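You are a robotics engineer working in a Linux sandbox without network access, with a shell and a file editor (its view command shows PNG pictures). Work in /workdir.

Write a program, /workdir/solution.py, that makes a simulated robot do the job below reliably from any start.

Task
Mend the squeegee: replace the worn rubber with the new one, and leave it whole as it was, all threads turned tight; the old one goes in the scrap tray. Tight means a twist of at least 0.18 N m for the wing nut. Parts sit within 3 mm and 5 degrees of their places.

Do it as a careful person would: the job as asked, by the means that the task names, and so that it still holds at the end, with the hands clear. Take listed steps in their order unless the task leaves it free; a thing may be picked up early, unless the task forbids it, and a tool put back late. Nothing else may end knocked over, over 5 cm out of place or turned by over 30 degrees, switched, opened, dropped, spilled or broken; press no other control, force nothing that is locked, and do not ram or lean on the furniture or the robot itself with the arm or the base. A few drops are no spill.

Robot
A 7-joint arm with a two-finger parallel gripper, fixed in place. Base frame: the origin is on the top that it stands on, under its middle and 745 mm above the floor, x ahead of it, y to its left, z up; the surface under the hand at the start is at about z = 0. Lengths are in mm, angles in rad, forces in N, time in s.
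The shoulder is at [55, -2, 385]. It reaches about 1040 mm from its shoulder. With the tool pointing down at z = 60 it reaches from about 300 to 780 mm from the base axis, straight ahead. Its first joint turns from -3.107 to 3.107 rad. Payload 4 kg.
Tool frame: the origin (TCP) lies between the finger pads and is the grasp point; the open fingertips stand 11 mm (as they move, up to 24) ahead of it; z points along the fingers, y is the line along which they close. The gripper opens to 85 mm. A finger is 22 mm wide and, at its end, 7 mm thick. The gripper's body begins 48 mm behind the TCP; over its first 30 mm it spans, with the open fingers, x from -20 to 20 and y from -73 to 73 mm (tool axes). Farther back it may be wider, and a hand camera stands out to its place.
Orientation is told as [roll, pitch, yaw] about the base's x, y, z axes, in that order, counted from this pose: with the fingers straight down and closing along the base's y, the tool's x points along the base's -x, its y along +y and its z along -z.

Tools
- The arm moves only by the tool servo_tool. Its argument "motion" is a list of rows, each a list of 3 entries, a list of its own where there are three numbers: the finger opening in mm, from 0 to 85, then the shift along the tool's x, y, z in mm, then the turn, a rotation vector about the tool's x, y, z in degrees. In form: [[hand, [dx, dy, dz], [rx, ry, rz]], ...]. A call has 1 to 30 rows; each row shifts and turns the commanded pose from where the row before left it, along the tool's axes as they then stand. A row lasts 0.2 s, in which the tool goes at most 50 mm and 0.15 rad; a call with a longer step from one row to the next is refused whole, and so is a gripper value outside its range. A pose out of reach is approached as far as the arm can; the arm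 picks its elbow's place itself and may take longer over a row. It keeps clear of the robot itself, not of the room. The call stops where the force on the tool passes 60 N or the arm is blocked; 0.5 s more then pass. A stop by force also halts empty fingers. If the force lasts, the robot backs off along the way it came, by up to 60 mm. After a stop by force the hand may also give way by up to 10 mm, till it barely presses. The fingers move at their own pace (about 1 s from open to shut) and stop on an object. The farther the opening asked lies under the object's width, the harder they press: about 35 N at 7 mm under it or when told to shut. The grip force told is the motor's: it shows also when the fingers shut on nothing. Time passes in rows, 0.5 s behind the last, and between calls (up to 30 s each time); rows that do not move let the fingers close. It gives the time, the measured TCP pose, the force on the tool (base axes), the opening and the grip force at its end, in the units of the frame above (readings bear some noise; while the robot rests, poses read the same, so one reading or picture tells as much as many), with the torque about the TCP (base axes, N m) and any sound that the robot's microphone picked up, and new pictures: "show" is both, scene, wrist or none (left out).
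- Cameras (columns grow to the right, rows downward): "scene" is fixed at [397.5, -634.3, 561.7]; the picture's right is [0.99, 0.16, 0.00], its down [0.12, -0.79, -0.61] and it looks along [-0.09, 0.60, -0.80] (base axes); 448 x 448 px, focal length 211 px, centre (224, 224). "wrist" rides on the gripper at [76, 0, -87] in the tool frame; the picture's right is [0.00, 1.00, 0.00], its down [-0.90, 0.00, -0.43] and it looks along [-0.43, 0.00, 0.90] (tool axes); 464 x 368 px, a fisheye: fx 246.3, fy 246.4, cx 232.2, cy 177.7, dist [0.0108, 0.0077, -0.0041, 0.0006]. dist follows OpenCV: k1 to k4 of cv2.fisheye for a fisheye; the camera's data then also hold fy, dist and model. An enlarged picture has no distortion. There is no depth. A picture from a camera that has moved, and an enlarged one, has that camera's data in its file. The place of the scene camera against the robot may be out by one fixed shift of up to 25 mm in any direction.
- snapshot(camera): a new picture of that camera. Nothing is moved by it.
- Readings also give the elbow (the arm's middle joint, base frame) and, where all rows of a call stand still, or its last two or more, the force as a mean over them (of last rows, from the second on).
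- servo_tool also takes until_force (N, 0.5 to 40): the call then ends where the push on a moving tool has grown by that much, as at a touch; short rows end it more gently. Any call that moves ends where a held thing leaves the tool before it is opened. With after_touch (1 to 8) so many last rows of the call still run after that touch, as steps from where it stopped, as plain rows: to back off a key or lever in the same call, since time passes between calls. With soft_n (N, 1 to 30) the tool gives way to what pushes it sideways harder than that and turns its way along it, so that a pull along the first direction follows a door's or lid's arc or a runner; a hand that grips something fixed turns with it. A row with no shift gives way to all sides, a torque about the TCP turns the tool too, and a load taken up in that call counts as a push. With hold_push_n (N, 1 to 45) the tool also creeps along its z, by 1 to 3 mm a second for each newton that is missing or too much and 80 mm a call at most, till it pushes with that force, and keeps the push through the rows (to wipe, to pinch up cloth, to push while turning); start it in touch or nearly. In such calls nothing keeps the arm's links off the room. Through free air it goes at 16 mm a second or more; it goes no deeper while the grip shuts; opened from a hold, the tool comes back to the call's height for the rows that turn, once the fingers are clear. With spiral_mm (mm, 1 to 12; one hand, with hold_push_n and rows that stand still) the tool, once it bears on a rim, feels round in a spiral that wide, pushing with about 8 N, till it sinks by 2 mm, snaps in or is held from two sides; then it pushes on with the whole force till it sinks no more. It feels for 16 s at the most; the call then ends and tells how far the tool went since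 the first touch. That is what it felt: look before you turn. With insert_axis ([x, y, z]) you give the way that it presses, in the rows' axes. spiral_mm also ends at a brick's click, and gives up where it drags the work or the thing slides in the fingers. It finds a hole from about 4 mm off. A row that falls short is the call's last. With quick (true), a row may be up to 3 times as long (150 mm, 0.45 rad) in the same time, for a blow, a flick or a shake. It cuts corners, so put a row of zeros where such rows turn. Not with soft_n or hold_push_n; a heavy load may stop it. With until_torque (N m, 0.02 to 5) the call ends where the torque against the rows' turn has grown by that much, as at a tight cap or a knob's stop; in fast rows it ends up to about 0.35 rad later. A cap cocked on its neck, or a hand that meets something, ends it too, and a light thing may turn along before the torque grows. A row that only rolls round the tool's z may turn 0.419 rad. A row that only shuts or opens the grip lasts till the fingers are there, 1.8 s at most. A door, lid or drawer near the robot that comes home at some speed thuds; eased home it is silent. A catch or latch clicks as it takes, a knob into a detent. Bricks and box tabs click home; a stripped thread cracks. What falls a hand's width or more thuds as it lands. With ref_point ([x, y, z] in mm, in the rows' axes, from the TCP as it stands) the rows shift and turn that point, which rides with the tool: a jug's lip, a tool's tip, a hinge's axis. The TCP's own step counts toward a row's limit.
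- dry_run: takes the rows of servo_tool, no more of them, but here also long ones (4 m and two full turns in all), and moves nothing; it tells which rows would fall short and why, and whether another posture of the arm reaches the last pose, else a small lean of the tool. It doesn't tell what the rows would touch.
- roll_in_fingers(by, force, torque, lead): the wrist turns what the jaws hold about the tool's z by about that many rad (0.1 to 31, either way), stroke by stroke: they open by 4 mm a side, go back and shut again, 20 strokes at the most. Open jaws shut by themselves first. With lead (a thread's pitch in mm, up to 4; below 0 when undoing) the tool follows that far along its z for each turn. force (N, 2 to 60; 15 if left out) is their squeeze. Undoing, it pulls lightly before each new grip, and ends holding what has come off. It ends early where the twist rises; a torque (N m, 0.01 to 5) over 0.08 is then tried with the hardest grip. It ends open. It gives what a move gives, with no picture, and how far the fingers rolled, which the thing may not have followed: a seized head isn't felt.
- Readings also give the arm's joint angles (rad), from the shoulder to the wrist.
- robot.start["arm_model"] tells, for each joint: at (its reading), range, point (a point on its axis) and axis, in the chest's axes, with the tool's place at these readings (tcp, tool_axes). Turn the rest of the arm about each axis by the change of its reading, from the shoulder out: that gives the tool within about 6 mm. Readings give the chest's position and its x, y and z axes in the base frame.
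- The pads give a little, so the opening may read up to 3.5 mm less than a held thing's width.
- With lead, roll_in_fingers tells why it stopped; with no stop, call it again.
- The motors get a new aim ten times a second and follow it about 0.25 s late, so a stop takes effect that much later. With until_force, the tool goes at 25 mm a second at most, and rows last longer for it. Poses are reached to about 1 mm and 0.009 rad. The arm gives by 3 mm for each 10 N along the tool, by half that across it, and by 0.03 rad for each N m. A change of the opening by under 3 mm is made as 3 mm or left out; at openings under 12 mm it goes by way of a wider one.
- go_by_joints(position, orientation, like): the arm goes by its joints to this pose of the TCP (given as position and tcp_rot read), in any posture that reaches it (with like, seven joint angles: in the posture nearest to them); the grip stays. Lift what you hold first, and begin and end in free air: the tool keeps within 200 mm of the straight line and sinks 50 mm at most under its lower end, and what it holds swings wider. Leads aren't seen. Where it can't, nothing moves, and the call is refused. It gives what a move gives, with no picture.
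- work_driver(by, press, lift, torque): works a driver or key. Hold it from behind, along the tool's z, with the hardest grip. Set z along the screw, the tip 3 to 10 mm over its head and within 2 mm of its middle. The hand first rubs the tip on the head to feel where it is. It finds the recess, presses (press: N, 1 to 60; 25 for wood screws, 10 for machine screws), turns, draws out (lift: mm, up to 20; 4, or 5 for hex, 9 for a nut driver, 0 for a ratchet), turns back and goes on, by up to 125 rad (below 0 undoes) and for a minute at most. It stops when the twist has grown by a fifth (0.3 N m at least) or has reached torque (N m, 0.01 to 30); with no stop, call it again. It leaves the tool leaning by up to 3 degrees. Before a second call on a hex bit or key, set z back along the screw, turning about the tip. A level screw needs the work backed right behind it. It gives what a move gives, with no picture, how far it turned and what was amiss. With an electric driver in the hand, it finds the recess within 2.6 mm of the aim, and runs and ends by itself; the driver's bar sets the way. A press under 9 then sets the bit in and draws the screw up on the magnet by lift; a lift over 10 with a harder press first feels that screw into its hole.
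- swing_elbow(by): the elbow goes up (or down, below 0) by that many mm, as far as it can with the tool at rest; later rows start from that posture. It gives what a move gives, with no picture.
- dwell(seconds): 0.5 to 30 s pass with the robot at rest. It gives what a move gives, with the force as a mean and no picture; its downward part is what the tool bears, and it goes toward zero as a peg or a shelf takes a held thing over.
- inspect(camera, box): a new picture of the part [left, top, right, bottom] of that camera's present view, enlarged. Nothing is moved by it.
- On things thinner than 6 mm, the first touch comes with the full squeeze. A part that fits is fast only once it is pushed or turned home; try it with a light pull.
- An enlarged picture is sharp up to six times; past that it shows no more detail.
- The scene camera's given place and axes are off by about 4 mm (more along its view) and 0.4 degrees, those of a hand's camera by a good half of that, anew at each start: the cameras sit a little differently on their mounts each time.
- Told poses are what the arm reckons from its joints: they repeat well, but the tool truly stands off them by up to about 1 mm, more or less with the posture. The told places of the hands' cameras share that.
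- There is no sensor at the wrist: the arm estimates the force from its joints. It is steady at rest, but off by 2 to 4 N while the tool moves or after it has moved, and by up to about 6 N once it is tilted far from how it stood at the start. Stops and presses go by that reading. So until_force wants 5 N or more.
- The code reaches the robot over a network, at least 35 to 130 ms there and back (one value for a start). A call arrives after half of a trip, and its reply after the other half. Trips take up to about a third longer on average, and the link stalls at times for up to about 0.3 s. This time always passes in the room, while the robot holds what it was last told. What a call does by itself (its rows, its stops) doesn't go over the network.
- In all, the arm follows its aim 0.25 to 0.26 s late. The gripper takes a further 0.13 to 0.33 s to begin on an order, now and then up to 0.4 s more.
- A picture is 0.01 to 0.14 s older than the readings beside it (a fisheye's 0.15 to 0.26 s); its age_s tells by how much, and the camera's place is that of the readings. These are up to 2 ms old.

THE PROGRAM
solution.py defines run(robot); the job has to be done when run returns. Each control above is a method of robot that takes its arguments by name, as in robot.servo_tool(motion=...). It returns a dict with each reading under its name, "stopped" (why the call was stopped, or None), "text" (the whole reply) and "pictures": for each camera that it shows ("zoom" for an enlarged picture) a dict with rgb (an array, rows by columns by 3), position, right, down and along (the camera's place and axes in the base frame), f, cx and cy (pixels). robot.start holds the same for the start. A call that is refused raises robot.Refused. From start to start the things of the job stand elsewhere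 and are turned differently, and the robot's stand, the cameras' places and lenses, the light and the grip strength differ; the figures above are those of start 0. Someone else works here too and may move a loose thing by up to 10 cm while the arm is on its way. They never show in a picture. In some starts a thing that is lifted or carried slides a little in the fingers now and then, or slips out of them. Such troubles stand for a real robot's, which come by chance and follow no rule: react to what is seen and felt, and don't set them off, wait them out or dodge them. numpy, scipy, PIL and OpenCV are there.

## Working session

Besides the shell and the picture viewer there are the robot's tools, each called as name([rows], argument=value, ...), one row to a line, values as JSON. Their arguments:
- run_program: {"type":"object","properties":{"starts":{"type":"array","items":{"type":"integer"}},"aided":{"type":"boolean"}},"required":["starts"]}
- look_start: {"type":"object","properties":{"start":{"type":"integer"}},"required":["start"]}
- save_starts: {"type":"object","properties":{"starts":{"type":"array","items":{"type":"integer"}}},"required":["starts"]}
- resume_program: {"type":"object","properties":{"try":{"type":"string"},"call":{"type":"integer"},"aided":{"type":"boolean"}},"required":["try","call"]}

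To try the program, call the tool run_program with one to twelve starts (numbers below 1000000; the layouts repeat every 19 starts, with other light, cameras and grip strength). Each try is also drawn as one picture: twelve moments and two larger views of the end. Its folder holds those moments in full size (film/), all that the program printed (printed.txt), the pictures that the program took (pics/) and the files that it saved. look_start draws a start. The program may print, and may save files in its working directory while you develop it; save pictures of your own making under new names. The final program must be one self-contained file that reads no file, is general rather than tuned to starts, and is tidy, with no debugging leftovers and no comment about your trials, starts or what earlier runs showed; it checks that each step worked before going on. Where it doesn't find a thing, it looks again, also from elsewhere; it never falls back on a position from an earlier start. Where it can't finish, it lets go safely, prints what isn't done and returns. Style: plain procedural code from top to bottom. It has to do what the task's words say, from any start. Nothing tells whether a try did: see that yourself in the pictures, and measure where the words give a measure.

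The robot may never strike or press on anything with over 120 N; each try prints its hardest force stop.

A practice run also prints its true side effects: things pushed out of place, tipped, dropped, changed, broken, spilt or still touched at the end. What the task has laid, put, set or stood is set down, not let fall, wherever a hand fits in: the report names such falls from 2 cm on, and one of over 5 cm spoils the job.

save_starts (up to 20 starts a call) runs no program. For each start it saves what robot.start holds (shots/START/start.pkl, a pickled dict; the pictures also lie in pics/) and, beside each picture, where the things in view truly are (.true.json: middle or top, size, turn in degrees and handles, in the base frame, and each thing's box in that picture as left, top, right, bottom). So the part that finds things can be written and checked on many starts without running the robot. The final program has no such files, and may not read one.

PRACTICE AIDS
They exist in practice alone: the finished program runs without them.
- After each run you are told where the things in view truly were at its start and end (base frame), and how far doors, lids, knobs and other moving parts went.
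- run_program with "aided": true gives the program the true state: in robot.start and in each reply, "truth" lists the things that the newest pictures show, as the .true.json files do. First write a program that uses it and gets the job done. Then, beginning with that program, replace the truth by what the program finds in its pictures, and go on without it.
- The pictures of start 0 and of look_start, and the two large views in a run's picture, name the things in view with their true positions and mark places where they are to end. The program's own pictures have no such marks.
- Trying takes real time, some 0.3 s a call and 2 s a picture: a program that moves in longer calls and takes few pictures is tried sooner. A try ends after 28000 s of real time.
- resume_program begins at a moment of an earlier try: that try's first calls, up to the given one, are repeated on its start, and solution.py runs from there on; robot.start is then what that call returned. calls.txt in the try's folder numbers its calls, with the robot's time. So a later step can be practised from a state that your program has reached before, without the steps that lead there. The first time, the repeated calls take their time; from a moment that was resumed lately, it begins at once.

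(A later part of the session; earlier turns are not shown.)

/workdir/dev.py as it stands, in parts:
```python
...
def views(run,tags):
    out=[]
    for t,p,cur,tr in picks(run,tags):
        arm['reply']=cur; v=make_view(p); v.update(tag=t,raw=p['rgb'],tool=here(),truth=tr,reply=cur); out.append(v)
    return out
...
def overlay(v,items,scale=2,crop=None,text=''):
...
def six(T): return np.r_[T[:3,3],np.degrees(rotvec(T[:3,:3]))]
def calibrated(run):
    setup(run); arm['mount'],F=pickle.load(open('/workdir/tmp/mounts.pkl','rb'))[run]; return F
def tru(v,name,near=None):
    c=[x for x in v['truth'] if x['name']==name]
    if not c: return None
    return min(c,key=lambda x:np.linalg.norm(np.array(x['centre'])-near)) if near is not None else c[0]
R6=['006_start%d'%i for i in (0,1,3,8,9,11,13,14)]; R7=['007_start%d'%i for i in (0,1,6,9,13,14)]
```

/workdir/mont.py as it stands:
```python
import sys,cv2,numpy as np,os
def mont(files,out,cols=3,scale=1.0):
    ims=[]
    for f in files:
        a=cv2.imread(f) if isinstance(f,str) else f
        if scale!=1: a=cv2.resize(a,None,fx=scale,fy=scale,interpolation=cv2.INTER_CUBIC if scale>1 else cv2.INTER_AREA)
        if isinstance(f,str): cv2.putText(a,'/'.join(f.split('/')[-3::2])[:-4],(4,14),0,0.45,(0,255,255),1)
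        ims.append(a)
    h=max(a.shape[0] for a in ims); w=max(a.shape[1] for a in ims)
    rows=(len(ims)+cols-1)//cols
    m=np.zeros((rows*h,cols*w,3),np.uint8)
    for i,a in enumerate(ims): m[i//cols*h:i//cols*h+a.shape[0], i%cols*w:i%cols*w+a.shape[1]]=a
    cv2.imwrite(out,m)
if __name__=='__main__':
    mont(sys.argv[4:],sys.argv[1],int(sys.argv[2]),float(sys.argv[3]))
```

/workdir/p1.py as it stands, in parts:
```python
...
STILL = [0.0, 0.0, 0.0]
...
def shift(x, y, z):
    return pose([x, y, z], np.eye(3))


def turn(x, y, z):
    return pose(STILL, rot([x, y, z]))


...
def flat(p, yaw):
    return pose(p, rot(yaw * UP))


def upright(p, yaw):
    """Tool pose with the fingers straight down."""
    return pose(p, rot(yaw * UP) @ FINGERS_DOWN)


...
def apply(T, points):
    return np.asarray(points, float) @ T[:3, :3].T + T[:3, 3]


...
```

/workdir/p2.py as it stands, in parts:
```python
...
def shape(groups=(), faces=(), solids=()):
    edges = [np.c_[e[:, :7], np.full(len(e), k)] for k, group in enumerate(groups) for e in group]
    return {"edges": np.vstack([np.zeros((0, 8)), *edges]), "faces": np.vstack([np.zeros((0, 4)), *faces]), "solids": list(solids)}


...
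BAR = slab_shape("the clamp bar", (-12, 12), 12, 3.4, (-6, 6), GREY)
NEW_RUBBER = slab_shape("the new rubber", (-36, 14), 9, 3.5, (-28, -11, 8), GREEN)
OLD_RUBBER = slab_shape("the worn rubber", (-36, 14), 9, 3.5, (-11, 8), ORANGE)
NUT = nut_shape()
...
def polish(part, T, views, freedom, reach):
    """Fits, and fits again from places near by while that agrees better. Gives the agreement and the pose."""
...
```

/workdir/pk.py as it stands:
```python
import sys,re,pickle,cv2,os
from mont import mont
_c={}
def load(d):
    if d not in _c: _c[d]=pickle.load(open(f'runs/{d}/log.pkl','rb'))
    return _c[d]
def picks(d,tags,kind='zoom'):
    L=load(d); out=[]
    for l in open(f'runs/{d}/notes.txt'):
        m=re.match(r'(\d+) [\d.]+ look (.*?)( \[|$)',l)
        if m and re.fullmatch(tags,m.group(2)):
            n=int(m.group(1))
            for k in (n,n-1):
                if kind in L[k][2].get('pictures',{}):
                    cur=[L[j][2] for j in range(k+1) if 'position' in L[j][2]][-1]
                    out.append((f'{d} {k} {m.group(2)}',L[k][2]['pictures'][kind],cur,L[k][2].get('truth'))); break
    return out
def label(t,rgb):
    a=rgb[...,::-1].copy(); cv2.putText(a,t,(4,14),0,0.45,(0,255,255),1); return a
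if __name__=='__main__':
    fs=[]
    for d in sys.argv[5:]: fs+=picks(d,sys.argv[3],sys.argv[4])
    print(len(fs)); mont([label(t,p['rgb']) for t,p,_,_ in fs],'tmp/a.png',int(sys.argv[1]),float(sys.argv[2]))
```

View /workdir/tmp/a.png

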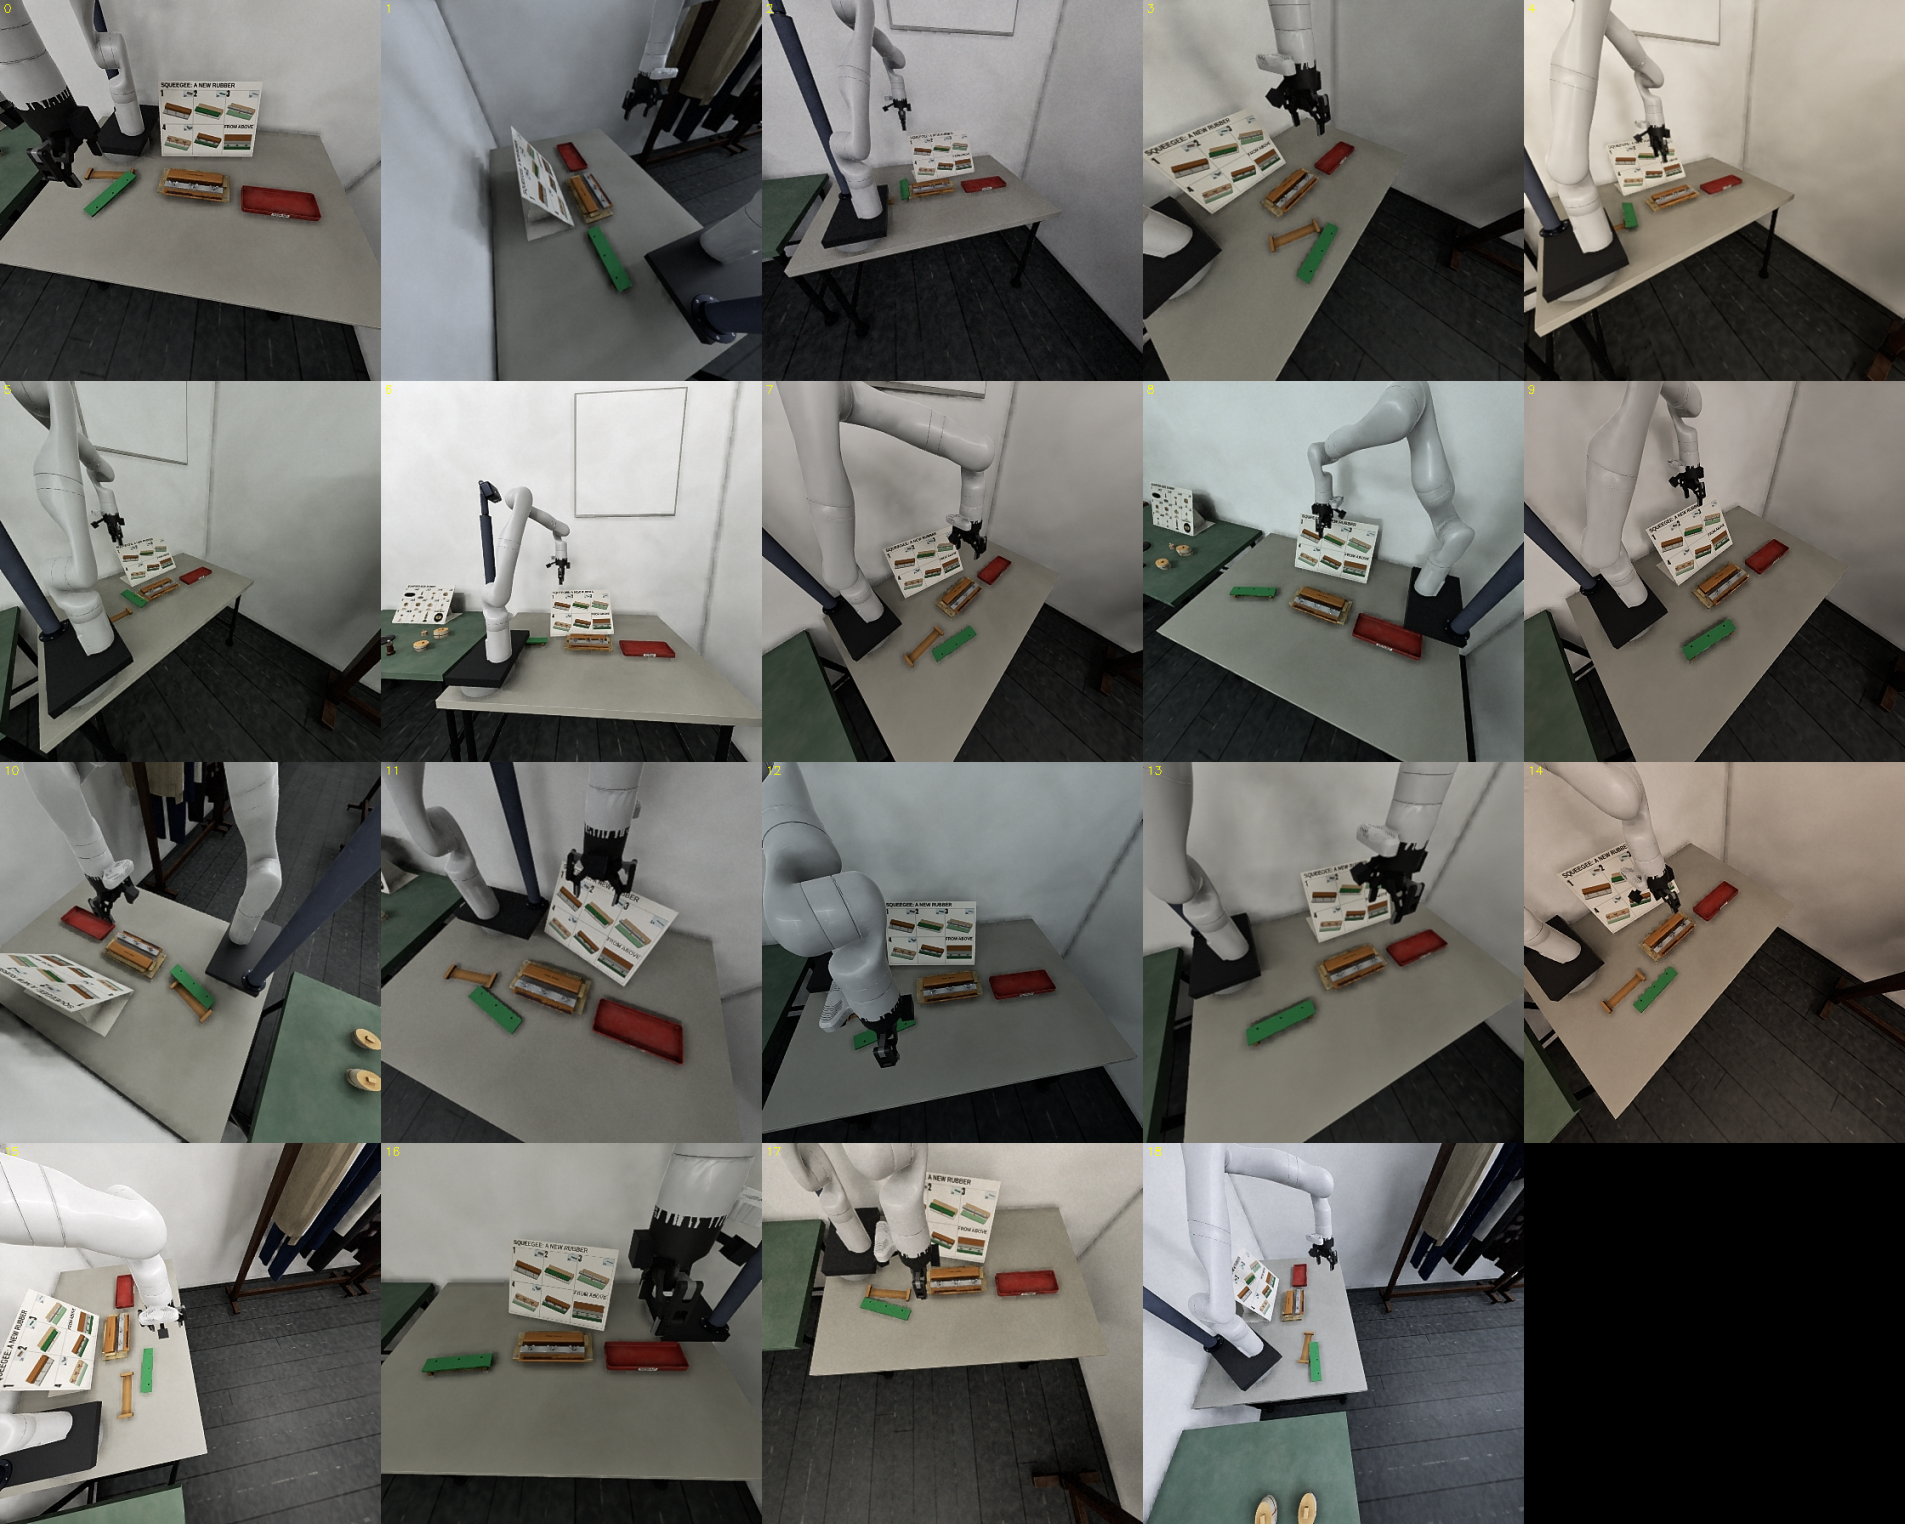

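```bash
cd /workdir && cat > t6.py <<'E'
exec(open('dev.py').read())
L=load('007_start0')
print({k:(v if k!='rgb' else v.shape) for k,v in L[0][2]['pictures']['wrist'].items()})
print({k:(v if k!='rgb' else v.shape) for k,v in L[0][2]['pictures']['scene'].items()})
seen=set()
for n,kw,r in L:
    if n=='inspect' and tuple(kw['box']) not in seen:
        seen.add(tuple(kw['box'])); p=r['pictures']['zoom']; w=L[0][2]['pictures']['wrist']
        h,wd=p['rgb'].shape[:2]
        c=np.array([[0,p['cy']],[wd,p['cy']],[p['cx'],0],[p['cx'],h],[0,0],[wd,h]]); d=(c-[p['cx'],p['cy']])/p['f']; r_=np.linalg.norm(d,axis=1,keepdims=True)
        print(kw['box'],p['rgb'].shape,round(p['f']),round(p['cx']),round(p['cy']),np.round(d/r_*np.arctan(r_)*w['fy']+[w['cx'],w['cy']]).tolist(),[k for k in p])
for run in R6:
    L=load(run); seq=[]
    for i,(n,kw,r) in enumerate(L):
        for x in r.get('truth') or []:
            if x['name'] in('new rubber','scrap tray','wooden rest'):
                k=(x['name'][:4],tuple(x['centre']))
                if k not in [s[1] for s in seq]: seq.append((i,k))
    print(run,seq[:6])
print(load('006_start0')[0][2]['arm_model'])
E
python3 t6.py; cut -c1-170 runs/006_start0/notes.txt | sed -n '/bar done/,$p' | head -50
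```

```text
{'position': array([  84. , -420.6,  395. ]), 'right': array([-0.,  1.,  0.]), 'down': array([0.9 , 0.  , 0.43]), 'along': array([ 0.43,  0.  , -0.9 ]), 'f': 246.3, 'cx': 232.2, 'cy': 177.7, 'fy': 246.4, 'dist': array([ 0.01,  0.01, -0.  ,  0.  ]), 'model': 'fisheye', 'age_s': 0.179, 'rgb': (368, 464, 3)}
{'position': array([ 397.5, -634.3,  561.7]), 'right': array([0.99, 0.16, 0.  ]), 'down': array([ 0.12, -0.79, -0.61]), 'along': array([-0.09,  0.6 , -0.8 ]), 'f': 211.0, 'cx': 224.0, 'cy': 224.0, 'age_s': 0.019, 'rgb': (448, 448, 3)}
[32, 0, 432, 300] (464, 464, 3) 171 232 274 [[1.0, 178.0], [463.0, 178.0], [232.0, -72.0], [232.0, 384.0], [53.0, -34.0], [433.0, 342.0]] ['position', 'right', 'down', 'along', 'f', 'cx', 'cy', 'age_s', 'rgb']
[92, 45, 372, 325] (464, 464, 3) 316 232 216 [[76.0, 178.0], [388.0, 178.0], [232.0, 30.0], [232.0, 341.0], [90.0, 45.0], [370.0, 325.0]] ['position', 'right', 'down', 'along', 'f', 'cx', 'cy', 'age_s', 'rgb']
[193, 140, 271, 218] (464, 464, 3) 1440 233 224 [[193.0, 178.0], [271.0, 178.0], [232.0, 140.0], [232.0, 218.0], [193.0, 140.0], [271.0, 218.0]] ['position', 'right', 'down', 'along', 'f', 'cx', 'cy', 'age_s', 'rgb']
[193, 160, 271, 238] (464, 464, 3) 1426 233 104 [[192.0, 178.0], [272.0, 178.0], [232.0, 160.0], [232.0, 239.0], [192.0, 160.0], [271.0, 238.0]] ['position', 'right', 'down', 'along', 'f', 'cx', 'cy', 'age_s', 'rgb']
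[182, 150, 282, 250] (464, 464, 3) 1096 233 127 [[181.0, 178.0], [283.0, 178.0], [232.0, 149.0], [232.0, 251.0], [181.0, 150.0], [282.0, 250.0]] ['position', 'right', 'down', 'along', 'f', 'cx', 'cy', 'age_s', 'rgb']
[193, 175, 271, 253] (464, 464, 3) 1408 233 16 [[192.0, 178.0], [272.0, 178.0], [232.0, 175.0], [232.0, 254.0], [192.0, 175.0], [271.0, 253.0]] ['position', 'right', 'down', 'along', 'f', 'cx', 'cy', 'age_s', 'rgb']
[92, 30, 372, 310] (464, 464, 3) 316 232 248 [[76.0, 178.0], [388.0, 178.0], [232.0, 14.0], [232.0, 326.0], [94.0, 30.0], [374.0, 310.0]] ['position', 'right', 'down', 'along', 'f', 'cx', 'cy', 'age_s', 'rgb']
[182, 140, 282, 240] (464, 464, 3) 1105 233 173 [[181.0, 178.0], [283.0, 178.0], [232.0, 139.0], [232.0, 241.0], [181.0, 140.0], [282.0, 240.0]] ['position', 'right', 'down', 'along', 'f', 'cx', 'cy', 'age_s', 'rgb']
006_start0 [(0, ('new ', (48.0, -285.0, 14.0))), (0, ('wood', (-1.0, -192.0, 8.0))), (1, ('scra', (680.0, -235.0, 13.0))), (180, ('new ', (46.0, -284.0, 14.0))), (181, ('new ', (46.0, -286.0, 84.0))), (184, ('new ', (362.0, -245.0, 63.0)))]
006_start1 [(0, ('new ', (179.0, 306.0, 21.0))), (0, ('scra', (780.0, 215.0, 13.0))), (1, ('wood', (179.0, 306.0, 8.0))), (151, ('scra', (781.0, 215.0, 13.0))), (152, ('scra', (781.0, 219.0, 13.0))), (171, ('new ', (179.0, 305.0, 21.0)))]
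006_start3 [(0, ('new ', (318.0, -381.0, 5.0))), (0, ('wood', (306.0, -265.0, 8.0))), (0, ('scra', (780.0, -135.0, 13.0))), (157, ('scra', (781.0, -135.0, 13.0))), (177, ('new ', (318.0, -380.0, 5.0))), (178, ('new ', (318.0, -379.0, 74.0)))]
006_start8 [(0, ('new ', (828.0, 259.0, 21.0))), (2, ('scra', (170.0, 235.0, 13.0))), (4, ('wood', (828.0, 259.0, 8.0))), (152, ('scra', (170.0, 235.0, 12.0))), (153, ('scra', (170.0, 242.0, 13.0))), (173, ('new ', (827.0, 259.0, 89.0)))]
006_start9 [(0, ('new ', (187.0, -309.0, 21.0))), (1, ('wood', (187.0, -309.0, 8.0))), (1, ('scra', (730.0, -185.0, 13.0))), (182, ('new ', (186.0, -310.0, 91.0))), (185, ('new ', (410.0, -196.0, 63.0))), (188, ('new ', (411.0, -196.0, 65.0)))]
006_start11 [(0, ('new ', (386.0, 207.0, 5.0))), (0, ('scra', (285.0, 680.0, 13.0))), (1, ('wood', (314.0, 52.0, 8.0))), (160, ('scra', (285.0, 681.0, 13.0))), (181, ('new ', (386.0, 206.0, 74.0))), (184, ('new ', (295.0, 360.0, 63.0)))]
006_start13 [(0, ('new ', (142.0, -297.0, 21.0))), (0, ('scra', (780.0, -235.0, 13.0))), (3, ('wood', (142.0, -297.0, 8.0))), (180, ('new ', (142.0, -298.0, 21.0))), (181, ('new ', (142.0, -299.0, 90.0))), (182, ('new ', (142.0, -298.0, 90.0)))]
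006_start14 [(0, ('new ', (188.0, -353.0, 5.0))), (0, ('scra', (730.0, -235.0, 13.0))), (0, ('wood', (90.0, -256.0, 8.0))), (160, ('scra', (731.0, -235.0, 13.0))), (180, ('new ', (188.0, -352.0, 5.0))), (181, ('new ', (189.0, -352.0, 74.0)))]
{'at': [-1.28072, 0.38799, 0.08622, 1.70484, -0.0377, 1.04982, -1.76243], 'range': [[-3.05433, 3.05433], [-2.19911, 2.19911], [-3.05433, 3.05433], [0.03491, 2.53073], [-3.05433, 3.05433], [-2.04204, 2.04204], [-3.05433, 3.05433]], 'point': [[60.0, 0.0, -128.3], [54.8, -1.5, 0.0], [71.5, -79.6, 194.8], [100.5, -154.6, 389.3], [141.2, -330.8, 285.5], [158.8, -421.0, 232.8], [159.0, -421.0, 65.4]], 'axis': [[0.0, 0.0, 1.0], [0.9582, 0.286, 0.0], [-0.1082, 0.3625, -0.9257], [0.9775, 0.2085, -0.0326], [-0.1651, 0.8518, 0.4972], [0.9817, 0.1903, 0.0001], [-0.0002, 0.0006, 1.0]], 'slides': [False, False, False, False, False, False, False], 'tcp': [159.1, -421.1, -76.7], 'tool_axes': [[-1.0, 0.0001, -0.0002], [0.0001, 1.0, -0.0006], [0.0002, -0.0006, -1.0]]}
211 442.3 look bar done [('new rubber', [360.0, -246.0, 29.0], 0.0, 0), ('clamp bar', [429.0, -398.0, 6.0], 2.0, 0), ('wing nut', [360.0, -325.0, 9.0], -180.0, 0), ('wing
214 444.2 look nut hover [('new rubber', [360.0, -246.0, 29.0], 0.0, 0), ('clamp bar', [429.0, -398.0, 6.0], 2.0, 0), ('wing nut', [360.0, -325.0, 9.0], -180.0, 0), ('win
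217 447.9 nut grip p [359.9, -324.9, 36.4] rot [0.0, 0.0, -3.14] F [-0.8, 1.0, 1.1] T [-0.22, -0.1, 0.0] w 3.6 g 30.5 j7 0.53  []
220 449.4 look nut held [('new rubber', [360.0, -246.0, 29.0], 0.0, 0), ('clamp bar', [429.0, -398.0, 6.0], 2.0, 0), ('wing nut', [361.0, -325.0, 75.0], -180.0, 0), ('win
223 451.7 look nut over [('new rubber', [360.0, -246.0, 29.0], 0.0, 0), ('clamp bar', [429.0, -398.0, 6.0], 2.0, 0), ('wing nut', [285.0, -235.0, 68.0], -136.0, 0), ('win
224 454.6 nut on p [284.6, -235.1, 87.1] rot [0.0, 0.002, -2.381] F [-1.7, 1.9, 0.5] T [-0.26, -0.26, 0.06] w 3.6 g 30.8 j7 0.91 stopped in row 11: the force on the tool 
226 454.6 look nut on [('new rubber', [360.0, -246.0, 29.0], -1.0, 0), ('clamp bar', [429.0, -398.0, 6.0], 2.0, 0), ('wing nut', [285.0, -235.0, 60.0], -136.0, 0), ('wing
227 455.5 push p [284.6, -235.1, 87.0] rot [0.0, 0.002, -2.381] F [-1.9, 2.2, 3.1] T [-0.24, -0.26, 0.05] w 3.6 g 31.0 j7 0.91  []
228 458.1 first p [285.3, -234.9, 86.4] rot [-0.005, 0.002, 0.757] F [-0.9, 2.7, 3.6] T [-0.36, -0.4, 0.05] w 3.6 g 30.6 j7 -0.8  []
229 464.4 stroke p [284.6, -235.0, 84.7] rot [-0.003, 0.0, 0.757] F [-1.0, 0.8, -0.1] T [-0.09, -0.12, 0.07] w 3.6 g 30.9 j7 -0.77  []
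230 470.9 stroke p [284.5, -234.7, 84.1] rot [-0.005, 0.0, 0.762] F [-3.1, 1.9, 0.8] T [-0.31, -0.4, 0.13] w 3.6 g 30.7 j7 -0.75  []
231 477.4 stroke p [284.7, -234.6, 83.1] rot [-0.003, 0.0, 0.761] F [-0.2, 1.5, -0.1] T [-0.36, -0.01, 0.07] w 3.6 g 30.6 j7 -0.75  []
233 477.4 look threaded? [('new rubber', [359.0, -246.0, 29.0], -1.0, 0), ('clamp bar', [429.0, -398.0, 6.0], 2.0, 0), ('wing nut', [285.0, -235.0, 58.0], -136.0, 0), ('w
234 484.0 stroke p [284.6, -234.9, 82.0] rot [-0.004, 0.0, 0.763] F [-2.1, 1.1, 0.8] T [-0.2, -0.26, -0.02] w 3.6 g 30.3 j7 -0.74  []
235 490.3 stroke p [284.6, -234.8, 81.5] rot [-0.005, 0.0, 0.761] F [-1.6, 1.3, 0.8] T [-0.23, -0.26, 0.08] w 3.6 g 30.9 j7 -0.73  []
236 496.8 stroke p [284.9, -234.7, 81.3] rot [-0.005, 0.0, 0.754] F [-2.7, 3.3, 2.3] T [-0.37, -0.35, 0.05] w 3.6 g 30.8 j7 -0.73  []
237 503.3 stroke p [284.6, -235.0, 80.1] rot [-0.005, -0.002, 0.759] F [-2.2, 1.2, -1.1] T [-0.14, -0.3, 0.03] w 3.6 g 31.0 j7 -0.72  []
238 509.8 stroke p [284.3, -235.3, 79.8] rot [-0.005, 0.0, 0.757] F [-3.4, 1.7, 3.6] T [-0.36, -0.11, 0.03] w 3.6 g 30.7 j7 -0.72  []
239 515.0 regrip p [284.8, -234.7, 79.7] rot [0.002, -0.002, -2.379] F [-0.8, 2.8, 1.7] T [-0.43, -0.07, -0.01] w 3.6 g 31.0 j7 0.96  []
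240 521.3 tighten p [284.4, -234.9, 79.1] rot [-0.001, -0.002, 0.766] F [-2.2, 1.4, 0.7] T [-0.29, -0.27, 0.11] w 3.6 g 30.8 j7 -0.72  []
241 526.5 regrip p [284.6, -234.8, 79.1] rot [0.004, -0.003, -2.375] F [-1.5, 2.0, 0.8] T [-0.27, -0.2, 0.05] w 3.6 g 31.0 j7 0.96  []
242 531.6 tighten p [284.4, -234.7, 78.6] rot [-0.005, -0.002, 0.766] F [-2.3, 2.0, -0.2] T [-0.48, -0.29, 0.05] w 3.6 g 31.1 j7 -0.72  []
243 536.3 regrip p [284.6, -235.1, 78.7] rot [0.002, -0.002, -2.372] F [-1.3, 1.5, -1.8] T [-0.32, -0.07, 0.01] w 3.6 g 30.3 j7 0.96  []
244 540.9 tighten p [284.7, -235.2, 78.7] rot [-0.004, 0.0, 1.475] F [-1.6, 0.5, -1.4] T [-0.28, -0.2, -0.05] w 3.6 g 30.8 j7 -0.33 stopped in row 17: the torque grew by 
245 542.1 opened p [284.4, -234.8, 78.5] rot [-0.004, -0.002, 1.48] F [-1.5, 0.8, -0.8] T [-0.18, -0.15, 0.09] w 19.9 g 0.0 j7 -0.32  []
248 542.8 look nut done [('new rubber', [359.0, -245.0, 29.0], 0.0, 0), ('clamp bar', [429.0, -398.0, 6.0], 2.0, 0), ('wing nut', [285.0, -235.0, 54.0], -96.0, 0), ('wing
251 546.3 look nut hover [('new rubber', [359.0, -245.0, 29.0], 0.0, 0), ('clamp bar', [429.0, -398.0, 6.0], 2.0, 0), ('wing nut', [285.0, -235.0, 54.0], -96.0, 0), ('win
254 550.0 nut grip p [410.0, -323.5, 35.8] rot [-0.002, -0.005, -3.138] F [-2.6, 1.2, 0.6] T [-0.2, -0.35, 0.14] w 3.6 g 30.9 j7 0.61  []
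257 551.6 look nut held [('new rubber', [359.0, -245.0, 29.0], 0.0, 0), ('clamp bar', [429.0, -398.0, 6.0], 2.0, 0), ('wing nut', [285.0, -235.0, 54.0], -96.0, 0), ('wing
260 554.1 look nut over [('new rubber', [359.0, -245.0, 29.0], 0.0, 0), ('clamp bar', [429.0, -398.0, 6.0], 2.0, 0), ('wing nut', [285.0, -235.0, 54.0], -96.0, 0), ('wing
261 557.2 nut on p [359.9, -234.2, 86.6] rot [-0.002, 0.004, -2.231] F [-0.6, 1.7, 0.3] T [-0.39, -0.06, 0.09] w 3.6 g 30.8 j7 1.1 stopped in row 12: the force on the too
263 557.2 look nut on [('new rubber', [359.0, -245.0, 29.0], 0.0, 0), ('clamp bar', [429.0, -398.0, 6.0], 2.0, 0), ('wing nut', [284.0, -234.0, 54.0], -96.0, 0), ('wing n
264 558.1 push p [359.9, -234.2, 86.6] rot [-0.002, 0.004, -2.231] F [-1.0, 2.2, 2.7] T [-0.38, -0.06, 0.1] w 3.6 g 31.2 j7 1.1  []
265 560.7 first p [359.3, -235.0, 86.1] rot [0.0, 0.0, 0.901] F [-3.9, -2.4, 5.2] T [-0.11, -0.19, 0.11] w 3.6 g 30.3 j7 -0.84  []
266 568.0 stroke p [359.7, -235.2, 84.4] rot [-0.003, 0.0, 0.906] F [-2.9, -1.4, -1.5] T [-0.34, -0.11, 0.06] w 3.6 g 30.8 j7 -0.82  []
267 574.6 stroke p [360.0, -234.9, 83.4] rot [-0.002, -0.001, 0.906] F [-2.8, -1.2, 0.1] T [-0.66, -0.28, 0.01] w 3.6 g 30.7 j7 -0.82  []
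268 581.6 stroke p [359.5, -234.5, 82.5] rot [-0.004, 0.0, 0.902] F [-2.9, -3.7, -0.6] T [0.09, -0.27, 0.1] w 3.6 g 31.5 j7 -0.79  []
270 581.6 look threaded? [('new rubber', [359.0, -245.0, 29.0], 0.0, 0), ('clamp bar', [429.0, -398.0, 6.0], 2.0, 0), ('wing nut', [284.0, -234.0, 54.0], -96.0, 0), ('win
271 588.7 stroke p [359.7, -234.9, 81.6] rot [-0.003, 0.002, 0.906] F [-2.9, 0.0, -0.9] T [-0.54, -0.29, 0.13] w 3.6 g 30.5 j7 -0.79  []
272 595.7 stroke p [359.2, -235.0, 81.2] rot [0.0, 0.002, 0.897] F [-4.5, -1.2, 3.4] T [-0.18, -0.34, 0.16] w 3.6 g 31.3 j7 -0.77  []
273 603.1 stroke p [358.9, -235.1, 80.8] rot [-0.002, 0.0, 0.906] F [-3.3, -1.0, 3.3] T [-0.27, -0.18, 0.2] w 3.6 g 30.7 j7 -0.77  []
274 610.3 stroke p [359.3, -234.9, 80.3] rot [-0.002, 0.0, 0.904] F [-4.1, -0.2, 3.9] T [-0.36, -0.21, 0.07] w 3.6 g 31.0 j7 -0.78  []
275 617.2 stroke p [359.7, -235.0, 82.5] rot [-0.004, 0.002, 0.922] F [-3.3, 1.7, 10.6] T [-0.33, -0.06, 0.13] w 0.0 g 24.5 j7 -0.78  []
276 623.0 regrip p [360.2, -234.0, 80.1] rot [0.002, 0.0, -2.227] F [-1.5, 1.8, 3.0] T [-0.31, -0.11, 0.06] w 3.6 g 30.7 j7 1.13  []
277 629.0 tighten p [359.3, -235.1, 79.6] rot [0.0, 0.002, 0.908] F [-4.4, -0.6, 3.2] T [-0.35, -0.37, 0.18] w 3.6 g 31.6 j7 -0.78  []
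278 634.3 regrip p [365.9, -238.2, 88.5] rot [0.026, -0.002, -2.217] F [-2.7, 1.9, 2.4] T [-0.3, -0.09, 0.07] w 0.0 g 28.2 j7 1.13 stopped in row 13: the held thing left 
279 639.1 tighten p [366.6, -238.3, 88.8] rot [-0.026, -0.004, 0.918] F [-0.8, 2.4, 2.3] T [-0.6, -0.25, -0.01] w 0.0 g 24.7 j7 -0.78  []
280 643.8 regrip p [366.6, -238.0, 88.8] rot [0.025, 0.0, -2.217] F [-1.1, 0.7, 0.5] T [-0.3, -0.18, 0.12] w 0.0 g 27.4 j7 1.13  []
281 648.5 tighten p [366.8, -238.2, 88.6] rot [-0.026, 0.003, 0.923] F [-1.2, 2.4, 1.3] T [-0.26, -0.16, 0.04] w 0.0 g 27.6 j7 -0.79  []
282 653.3 regrip p [365.8, -238.0, 88.5] rot [0.022, -0.002, -2.218] F [-2.4, 2.4, 0.3] T [-0.36, -0.23, 0.04] w 0.0 g 25.2 j7 1.16  []
```

```bash
cd /workdir && cat > t7.py <<'E'
exec(open('dev.py').read())
ims=[]
G0=shift(0,0,36)@upright(STILL,0)   # tool in nut frame
for run in R7:
    F=calibrated(run)
    for v in views(run,'nut held|nut probed')[:11:2]:
        guess=v['tool']@np.linalg.inv(G0)
        t=time.time()
        q,T=polish(NUT,guess,[v],[3,.2,1.5,.01,.1,.005],1.5)
        n=tru(v,'wing nut',guess[:3,3]); c=apply(np.linalg.inv(guess),n['centre'])-[0,0,9.3]
        d=six(np.linalg.inv(guess)@T)
        print(v['tag'],round(q,2),d,'true',np.round(c,1),n['tilt'],round(time.time()-t,1))
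        ims.append(overlay(v,[(NUT,T)],1,text='%.2f'%q))
mont(ims[:24],'tmp/a.png',6,0.7)
E
python3 t7.py
```

```text
007_start0 41 nut held 0.82 [-0.69  0.57 -0.34 -0.76 -2.14  0.25] true [ 0.5 -0.1 -1.1] 0 0.3
007_start0 51 nut probed 0.78 [-0.33  0.66 -1.05 -0.79 -1.17  0.21] true [ 0.8  0.2 -0.9] 1 0.3
007_start0 61 nut probed 0.72 [ 0.17  0.78  0.77 -1.12 -2.18  0.24] true [ 1.5  0.1 -1.2] 1 0.4
007_start0 71 nut probed 0.74 [ 0.57  0.62 -0.05 -0.95 -1.18  0.29] true [ 1.3 -0.1 -1.1] 0 0.3
007_start0 81 nut probed 0.7 [ 0.21  0.46 -0.41 -0.73 -1.63  0.03] true [ 1.3  0.4 -1. ] 1 0.2
007_start0 88 nut held 0.76 [ 0.49 -0.27 -0.3   0.52 -0.56 -0.16] true [ 2.  -0.1 -0.9] 3 0.2
007_start1 33 nut held 0.8 [ 1.04  0.27 -0.15 -0.44 -0.49  0.15] true [ 0.7  0.3 -0.1] 0 0.2
007_start1 43 nut probed 0.47 [-0.22  0.05  0.08 -0.11 -0.1   0.02] true [ 5.2  0.8 -0.3] 2 0.1
007_start1 53 nut probed 0.42 [-1.66  0.25 -0.49 -0.34 -0.15  0.3 ] true [ 3.7  0.6 -0.3] 2 0.2
007_start1 63 nut probed 0.35 [-1.25  0.02 -0.13 -0.06 -0.44 -0.03] true [ 4.3  0.5 -0.6] 1 0.1
007_start1 73 nut probed 0.45 [-1.76  0.2  -0.32 -0.23 -1.25  0.39] true [ 3.5  0.2 -0.2] 1 0.2
007_start1 80 nut held 0.47 [ 2.39  0.49  1.47 -0.59 -0.47 -0.02] true [ 3.4  0.3 -0. ] 1 0.4
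007_start6 33 nut held 0.82 [-1.11 -0.21 -0.49  0.17 -1.65 -0.03] true [-0.  -0.2  0. ] 0 0.2
007_start6 43 nut probed 0.72 [-0.86 -0.04 -0.24  0.24 -1.4  -0.02] true [-0.  -0.2 -0.1] 1 0.1
007_start6 53 nut probed 0.79 [ 0.2  -0.15 -1.23  0.55 -1.4  -0.01] true [ 0.8 -0.5 -0.5] 2 0.2
007_start6 63 nut probed 0.8 [ 0.33 -0.08 -0.48  0.56 -2.3  -0.05] true [ 1.7  0.4 -0.9] 1 0.3
007_start6 73 nut probed 0.69 [-1.07 -0.02 -0.74  0.33 -1.21 -0.1 ] true [ 1.   0.1 -2.3] 1 0.2
007_start6 80 nut held 0.46 [-0.59 -0.19 -0.13  0.15  3.68  0.4 ] true [ 1.1  0.5 -1.4] 1 0.3
007_start9 34 nut held 0.8 [ 0.64  0.2  -1.   -0.32 -1.16  0.19] true [-0.4 -0.3 -0.3] 0 0.2
007_start9 44 nut probed 0.66 [ 0.7   0.04 -0.09 -0.02 -1.84  0.12] true [ 0.4 -0.4 -1.2] 2 0.1
007_start9 54 nut probed 0.77 [ 2.54  0.12 -0.03 -0.35 -3.11  0.37] true [ 1.8 -0.7 -1.3] 1 0.4
007_start9 64 nut probed 0.76 [ 2.32  0.32 -0.35 -0.41 -2.41  0.48] true [ 1.5  0.5 -0.7] 1 0.3
007_start9 74 nut probed 0.67 [ 1.79  0.1  -0.02 -0.07 -2.2   0.08] true [ 2.5 -0.1 -0.2] 2 0.1
007_start9 81 nut held 0.76 [ 1.7   0.74 -0.   -0.92 -0.05  0.38] true [ 2.3  0.6 -0.3] 2 0.4
007_start13 33 nut held 0.8 [-1.15 -0.4  -0.    0.62 -1.74 -0.25] true [-0.8  0.3 -0. ] 1 0.2
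007_start13 43 nut probed 0.79 [-0.24 -0.41 -0.68  0.72 -1.99 -0.1 ] true [-0.4  0.5  0.5] 1 0.2
007_start13 53 nut probed 0.8 [-0.08 -0.46  0.02  0.8  -2.21 -0.24] true [-0.2  0.1  0.2] 1 0.2
007_start13 63 nut probed 0.27 [ 0.28 -0.01  0.04 -0.04 -0.19 -0.03] true [-0.2 -1.7 -1.8] 1 0.1
007_start13 73 nut probed 0.73 [-1.04 -0.56 -0.13  0.99 -1.49 -0.09] true [-0.7  0.3 -0.9] 1 0.3
007_start13 80 nut held 0.78 [-0.09 -0.84  0.22  1.11 -1.94 -0.1 ] true [-0.6 -0.   0.1] 1 0.4
007_start14 33 nut held 0.81 [-0.83 -0.63 -0.64  0.68 -1.78 -0.47] true [-0.  -0.1 -1. ] 1 0.4
007_start14 43 nut probed 0.75 [-0.77 -0.61 -0.31  1.17 -1.87 -0.35] true [-0.2 -0.2 -1. ] 1 0.4
007_start14 53 nut probed 0.71 [ 0.59 -0.36 -0.08  0.63 -2.09 -0.31] true [ 2.   0.1 -1.6] 1 0.2
007_start14 63 nut probed 0.7 [ 0.53 -0.56 -0.36  0.96 -1.56 -0.23] true [ 2.1 -0.1 -1.4] 1 0.3
007_start14 73 nut probed 0.71 [ 0.23 -0.76 -0.67  0.95 -1.94 -0.43] true [ 1.1  0.2 -1.9] 2 0.4
007_start14 80 nut held 0.71 [ 0.59 -0.56 -1.32  1.19 -1.37 -0.19] true [ 0.6  0.8 -2.1] 2 0.4
```

View /workdir/tmp/a.png

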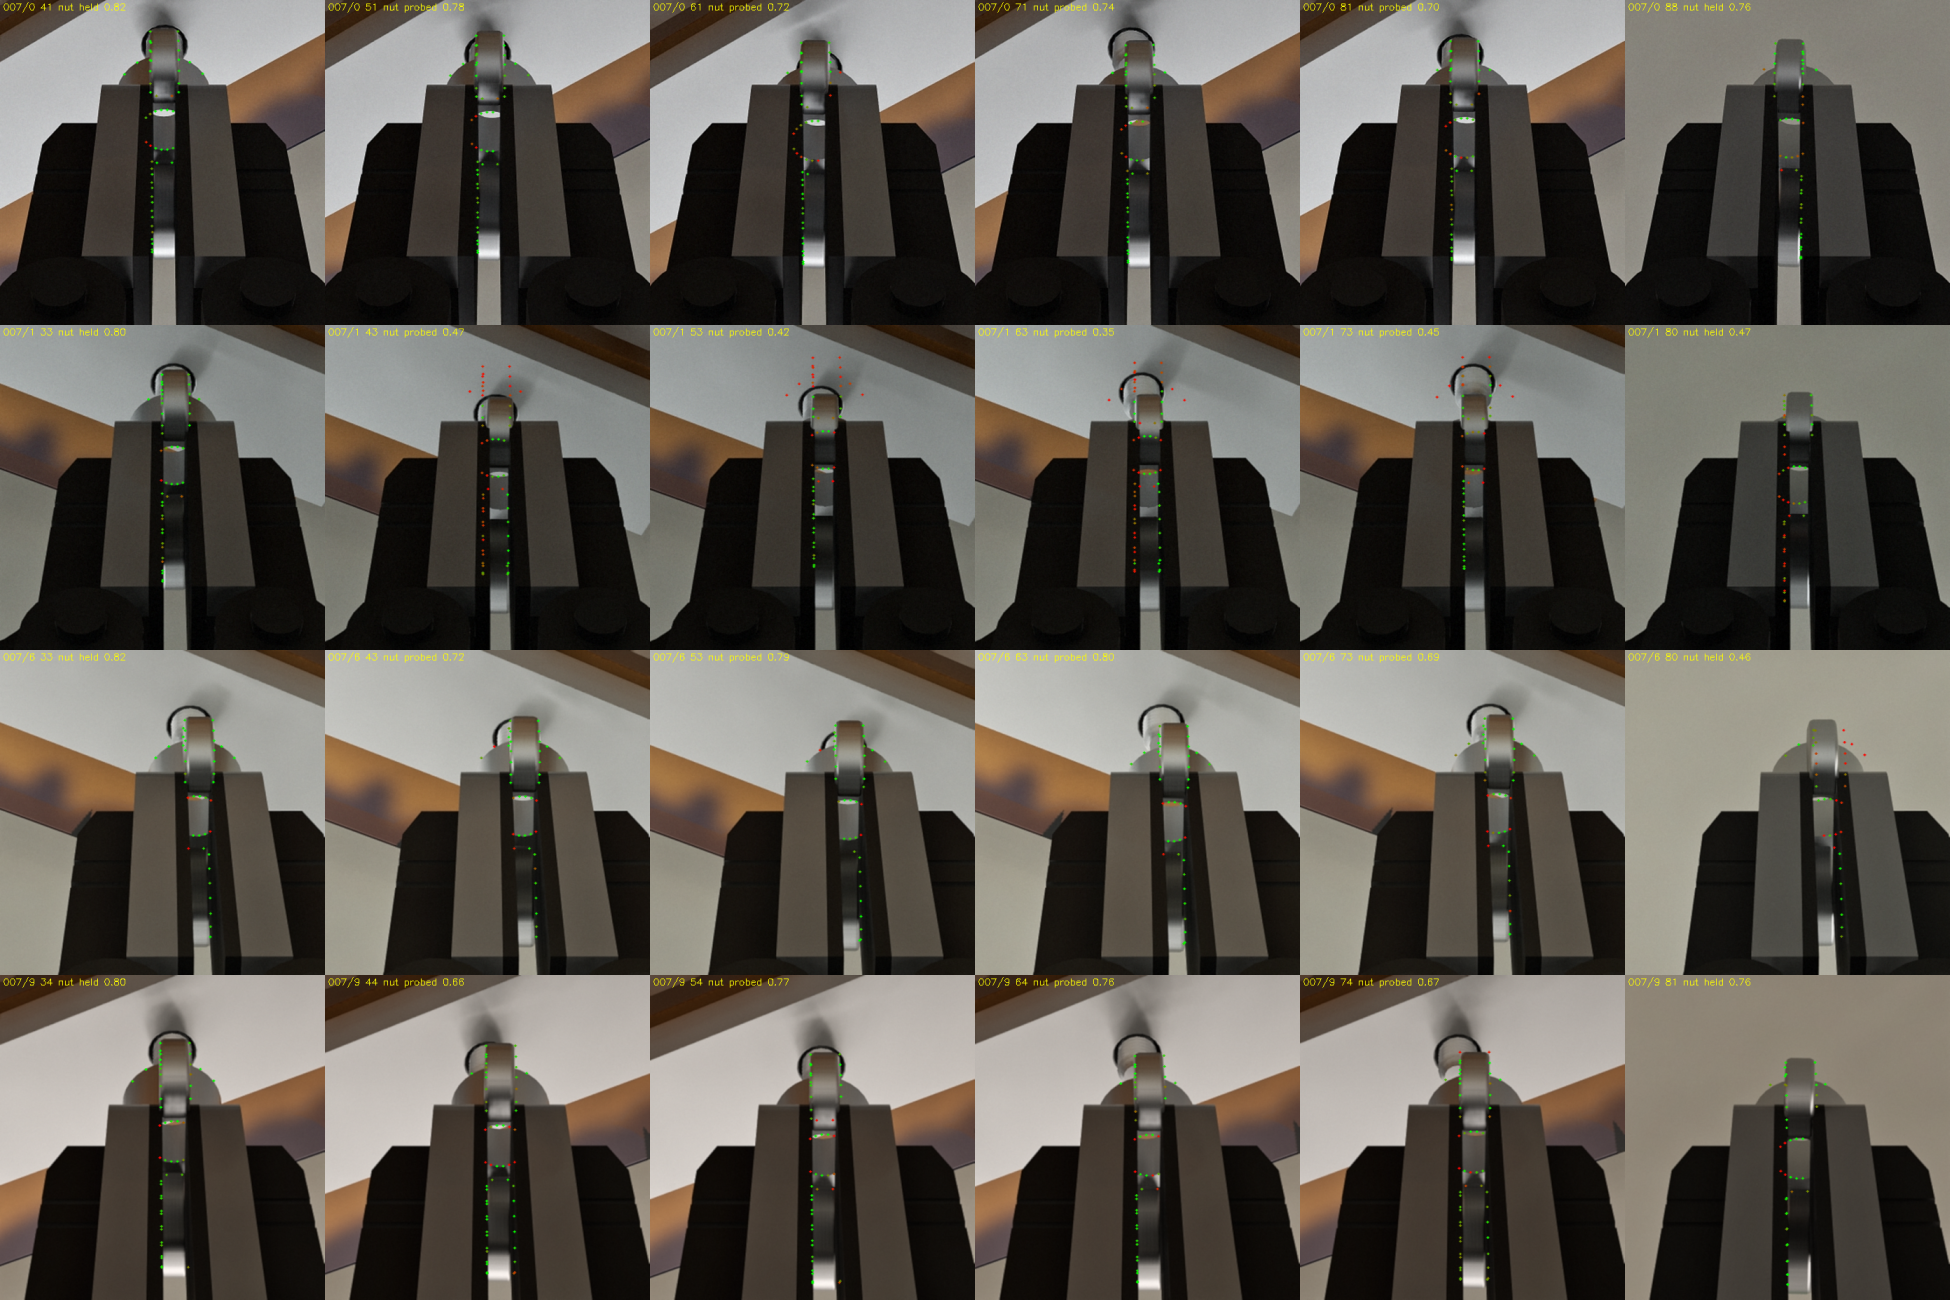

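```bash
cd /workdir && cat > t8.py <<'E'
exec(open('dev.py').read())
ims=[]
for run in R6:
    F=calibrated(run)
    for v in views(run,'new held|new over|bar over|old over tray'):
        part,nm=(NEW_RUBBER,'new rubber') if 'new' in v['tag'] else (BAR,'clamp bar') if 'bar' in v['tag'] else (OLD_RUBBER,'worn rubber')
        w=v['reply']['grip_width']
        if abs(w-part['width'])>4: continue
        n=tru(v,nm)
        S=flat(n['centre'],math.radians(n['yaw']))@shift(0,-part['middle'],-part['thickness']/2)
        t=time.time()
        q,T=polish(part,S@shift(2,0,1.5)@turn(0,.02,0),[v],[6,.5,3,.02,.1,.005],2.5)
        print(v['tag'],round(q,2),six(np.linalg.inv(S)@T),n['tilt'],round(time.time()-t,1))
        if 'over' in v['tag']: ims.append(overlay(v,[(part,T)],1,text='%.2f'%q))
mont(ims[:12],'tmp/a.png',4,0.9)
E
python3 t8.py; grep -h more runs/006_start{1,9}/notes.txt | cut -c1-150 | awk 'NR%15<7&&NR%15>0'; grep -h -B2 -m1 more runs/006_start{1,9}/notes.txt | cut -c1-150
```

```text
006_start0 158 old over tray 0.81 [ 0.37 -0.55  0.2   1.6   2.69  0.73] 1 0.2
006_start0 183 new held 0.73 [-0.5   0.04 -3.57  1.26  3.86 -0.11] 5 0.2
006_start0 186 new over 0.72 [ 0.61 -0.12 -2.26  0.8   3.35 -0.42] 5 0.2
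006_start1 149 old over tray 0.77 [ 0.2  -1.12 -1.76  1.88 -0.67 -0.14] 1 0.2
006_start1 174 new held 0.66 [ 0.8  -0.74 -3.68  0.96 -0.9   0.04] 0 0.2
006_start1 177 new over 0.57 [ 0.79 -0.33 -0.24  0.02  1.82 -0.11] 0 0.2
006_start1 197 bar over 0.94 [ 0.29 -0.94  0.3   0.89  0.21  0.12] 0 0.1
006_start3 155 old over tray 0.8 [ 0.83 -0.42  0.94  0.09  0.49 -0.13] 0 0.2
006_start3 180 new held 0.78 [-2.66  0.78 -0.37  0.77  0.7  -0.19] 0 0.2
006_start3 203 bar over 0.88 [ 2.32  0.32  0.26 -0.33 -3.45  0.11] 4 0.1
006_start8 175 new held 0.75 [-1.87 -0.39 -5.41  0.93  1.18  0.23] 0 0.2
006_start8 178 new over 0.76 [ 0.56 -0.53 -2.99  0.7   0.59  0.18] 1 0.1
006_start8 198 bar over 0.97 [-0.02 -0.74  0.4   0.71  0.22  0.04] 0 0.1
006_start9 159 old over tray 0.87 [-0.74 -0.11 -0.82  5.1   0.38 -0.1 ] 0 0.3
006_start9 184 new held 0.79 [ 0.17  0.18 -1.28  7.78  0.56  0.02] 0 0.4
006_start9 187 new over 0.63 [-0.42 -0.47 -2.18  1.83  1.74  0.14] 0 0.2
006_start9 207 bar over 0.94 [ 0.45 -0.99  0.26  0.92 -0.33  0.04] 0 0.1
006_start11 158 old over tray 0.74 [ 0.45 -0.11 -1.85  1.21  1.22  0.15] 0 0.1
006_start11 183 new held 0.71 [ 0.98 -0.09 -1.9   1.87  1.55  0.35] 0 0.2
006_start11 186 new over 0.65 [ 0.03 -0.24 -2.11  0.88  1.58  0.16] 0 0.1
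006_start11 206 bar over 0.94 [ 0.76  0.66  0.1  -0.67 -0.14 -0.21] 0 0.1
006_start13 158 old over tray 0.79 [-0.42 -0.32 -1.28  0.26 -1.13 -0.13] 0 0.1
006_start13 183 new held 0.73 [-0.44 -0.81  0.47 -0.47  0.33  0.05] 0 0.2
006_start13 186 new over 0.7 [-0.77 -0.79 -0.28  0.49  0.24 -0.07] 0 0.2
006_start13 206 bar over 0.96 [-0.19  0.15  0.21 -0.07  0.17  0.14] 0 0.1
006_start14 158 old over tray 0.77 [ 0.27 -0.56 -0.6  -0.17  0.3  -0.07] 0 0.2
006_start14 183 new held 0.72 [ 0.02 -0.52 -0.07 -0.24  0.42 -0.04] 0 0.1
006_start14 186 new over 0.71 [ 0.34 -0.52  0.32 -0.2   0.03  0.06] 0 0.1
006_start14 206 bar over 0.95 [-0.64  0.21 -0.01 -0.13  0.4  -0.19] 0 0.1
304 755.4 more p [534.9, 214.6, 78.4] rot [0.0, -0.002, 2.332] F [-0.4, -2.8, 2.6] T [0.81, -0.06, 0.33] w 4.0 g 27.5 j7 -0.91  []
305 756.2 more p [534.9, 214.5, 78.4] rot [0.0, -0.002, 2.292] F [-0.8, -2.8, 0.8] T [0.26, -0.16, 0.37] w 4.0 g 28.2 j7 -0.94  []
306 757.0 more p [534.8, 214.3, 78.4] rot [0.002, 0.0, 2.253] F [-1.4, -2.9, 2.3] T [0.36, 0.04, 0.38] w 4.0 g 28.3 j7 -0.97  []
307 757.8 more p [534.8, 214.1, 78.4] rot [0.002, 0.0, 2.215] F [-1.4, -3.1, 1.8] T [0.42, -0.06, 0.36] w 4.0 g 28.4 j7 -1.0  []
308 758.7 more p [534.8, 214.2, 78.4] rot [0.005, 0.002, 2.176] F [-1.6, -4.4, 0.6] T [0.15, -0.29, 0.46] w 4.0 g 28.3 j7 -1.03  []
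309 759.5 more p [534.8, 214.2, 78.4] rot [0.001, 0.002, 2.133] F [-1.0, -4.2, 1.3] T [0.39, 0.19, 0.45] w 4.0 g 27.9 j7 -1.07  []
324 779.7 more p [484.6, -183.9, 75.2] rot [0.007, -0.009, 1.128] F [-1.4, 1.1, 0.2] T [-0.11, -0.19, -0.12] w 0.0 g 25.0 j7 -1.02  []
325 780.4 more p [484.6, -184.4, 75.1] rot [0.007, -0.009, 1.085] F [-2.0, 1.1, 0.9] T [-0.16, -0.3, -0.14] w 0.0 g 25.1 j7 -1.05  []
326 781.1 more p [484.6, -184.2, 75.0] rot [0.007, -0.008, 1.051] F [-1.7, 0.9, 1.5] T [-0.16, -0.25, -0.13] w 0.0 g 25.1 j7 -1.08  []
327 781.9 more p [484.7, -184.3, 75.0] rot [0.007, -0.009, 1.012] F [-1.7, 0.7, 1.5] T [-0.08, -0.18, -0.13] w 0.0 g 24.8 j7 -1.11  []
328 782.7 more p [484.8, -184.5, 75.1] rot [0.007, 0.0, 0.971] F [-2.2, 1.4, 0.5] T [-0.17, -0.26, -0.1] w 0.0 g 25.4 j7 -1.15  []
329 783.4 more p [484.2, -183.9, 74.9] rot [0.007, 0.0, 0.932] F [-1.1, 1.9, 2.1] T [-0.25, -0.13, -0.06] w 0.0 g 24.5 j7 -1.18  []
302 749.7 regrip p [535.1, 215.1, 78.8] rot [-0.002, -0.002, -1.147] F [-0.9, -2.7, 0.7] T [0.25, -0.21, 0.02] w 3.6 g 28.3 j7 1.16  []
303 754.5 tighten p [534.9, 214.6, 78.4] rot [0.0, -0.002, 2.354] F [-0.2, -1.7, 2.4] T [0.45, -0.1, -0.02] w 3.6 g 27.4 j7 -0.89 stopped in row 20: t
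304 755.4 more p [534.9, 214.6, 78.4] rot [0.0, -0.002, 2.332] F [-0.4, -2.8, 2.6] T [0.81, -0.06, 0.33] w 4.0 g 27.5 j7 -0.91  []
--
322 774.1 regrip p [484.8, -184.0, 75.1] rot [-0.001, 0.0, -1.974] F [-2.1, 0.8, 1.5] T [-0.2, -0.24, 0.0] w 0.0 g 25.8 j7 1.17  []
323 778.9 tighten p [484.6, -183.9, 74.9] rot [-0.002, -0.007, 1.166] F [-1.1, 1.6, 0.5] T [-0.19, -0.09, -0.05] w 0.0 g 24.5 j7 -0.99  []
324 779.7 more p [484.6, -183.9, 75.2] rot [0.007, -0.009, 1.128] F [-1.4, 1.1, 0.2] T [-0.11, -0.19, -0.12] w 0.0 g 25.0 j7 -1.02  []
```

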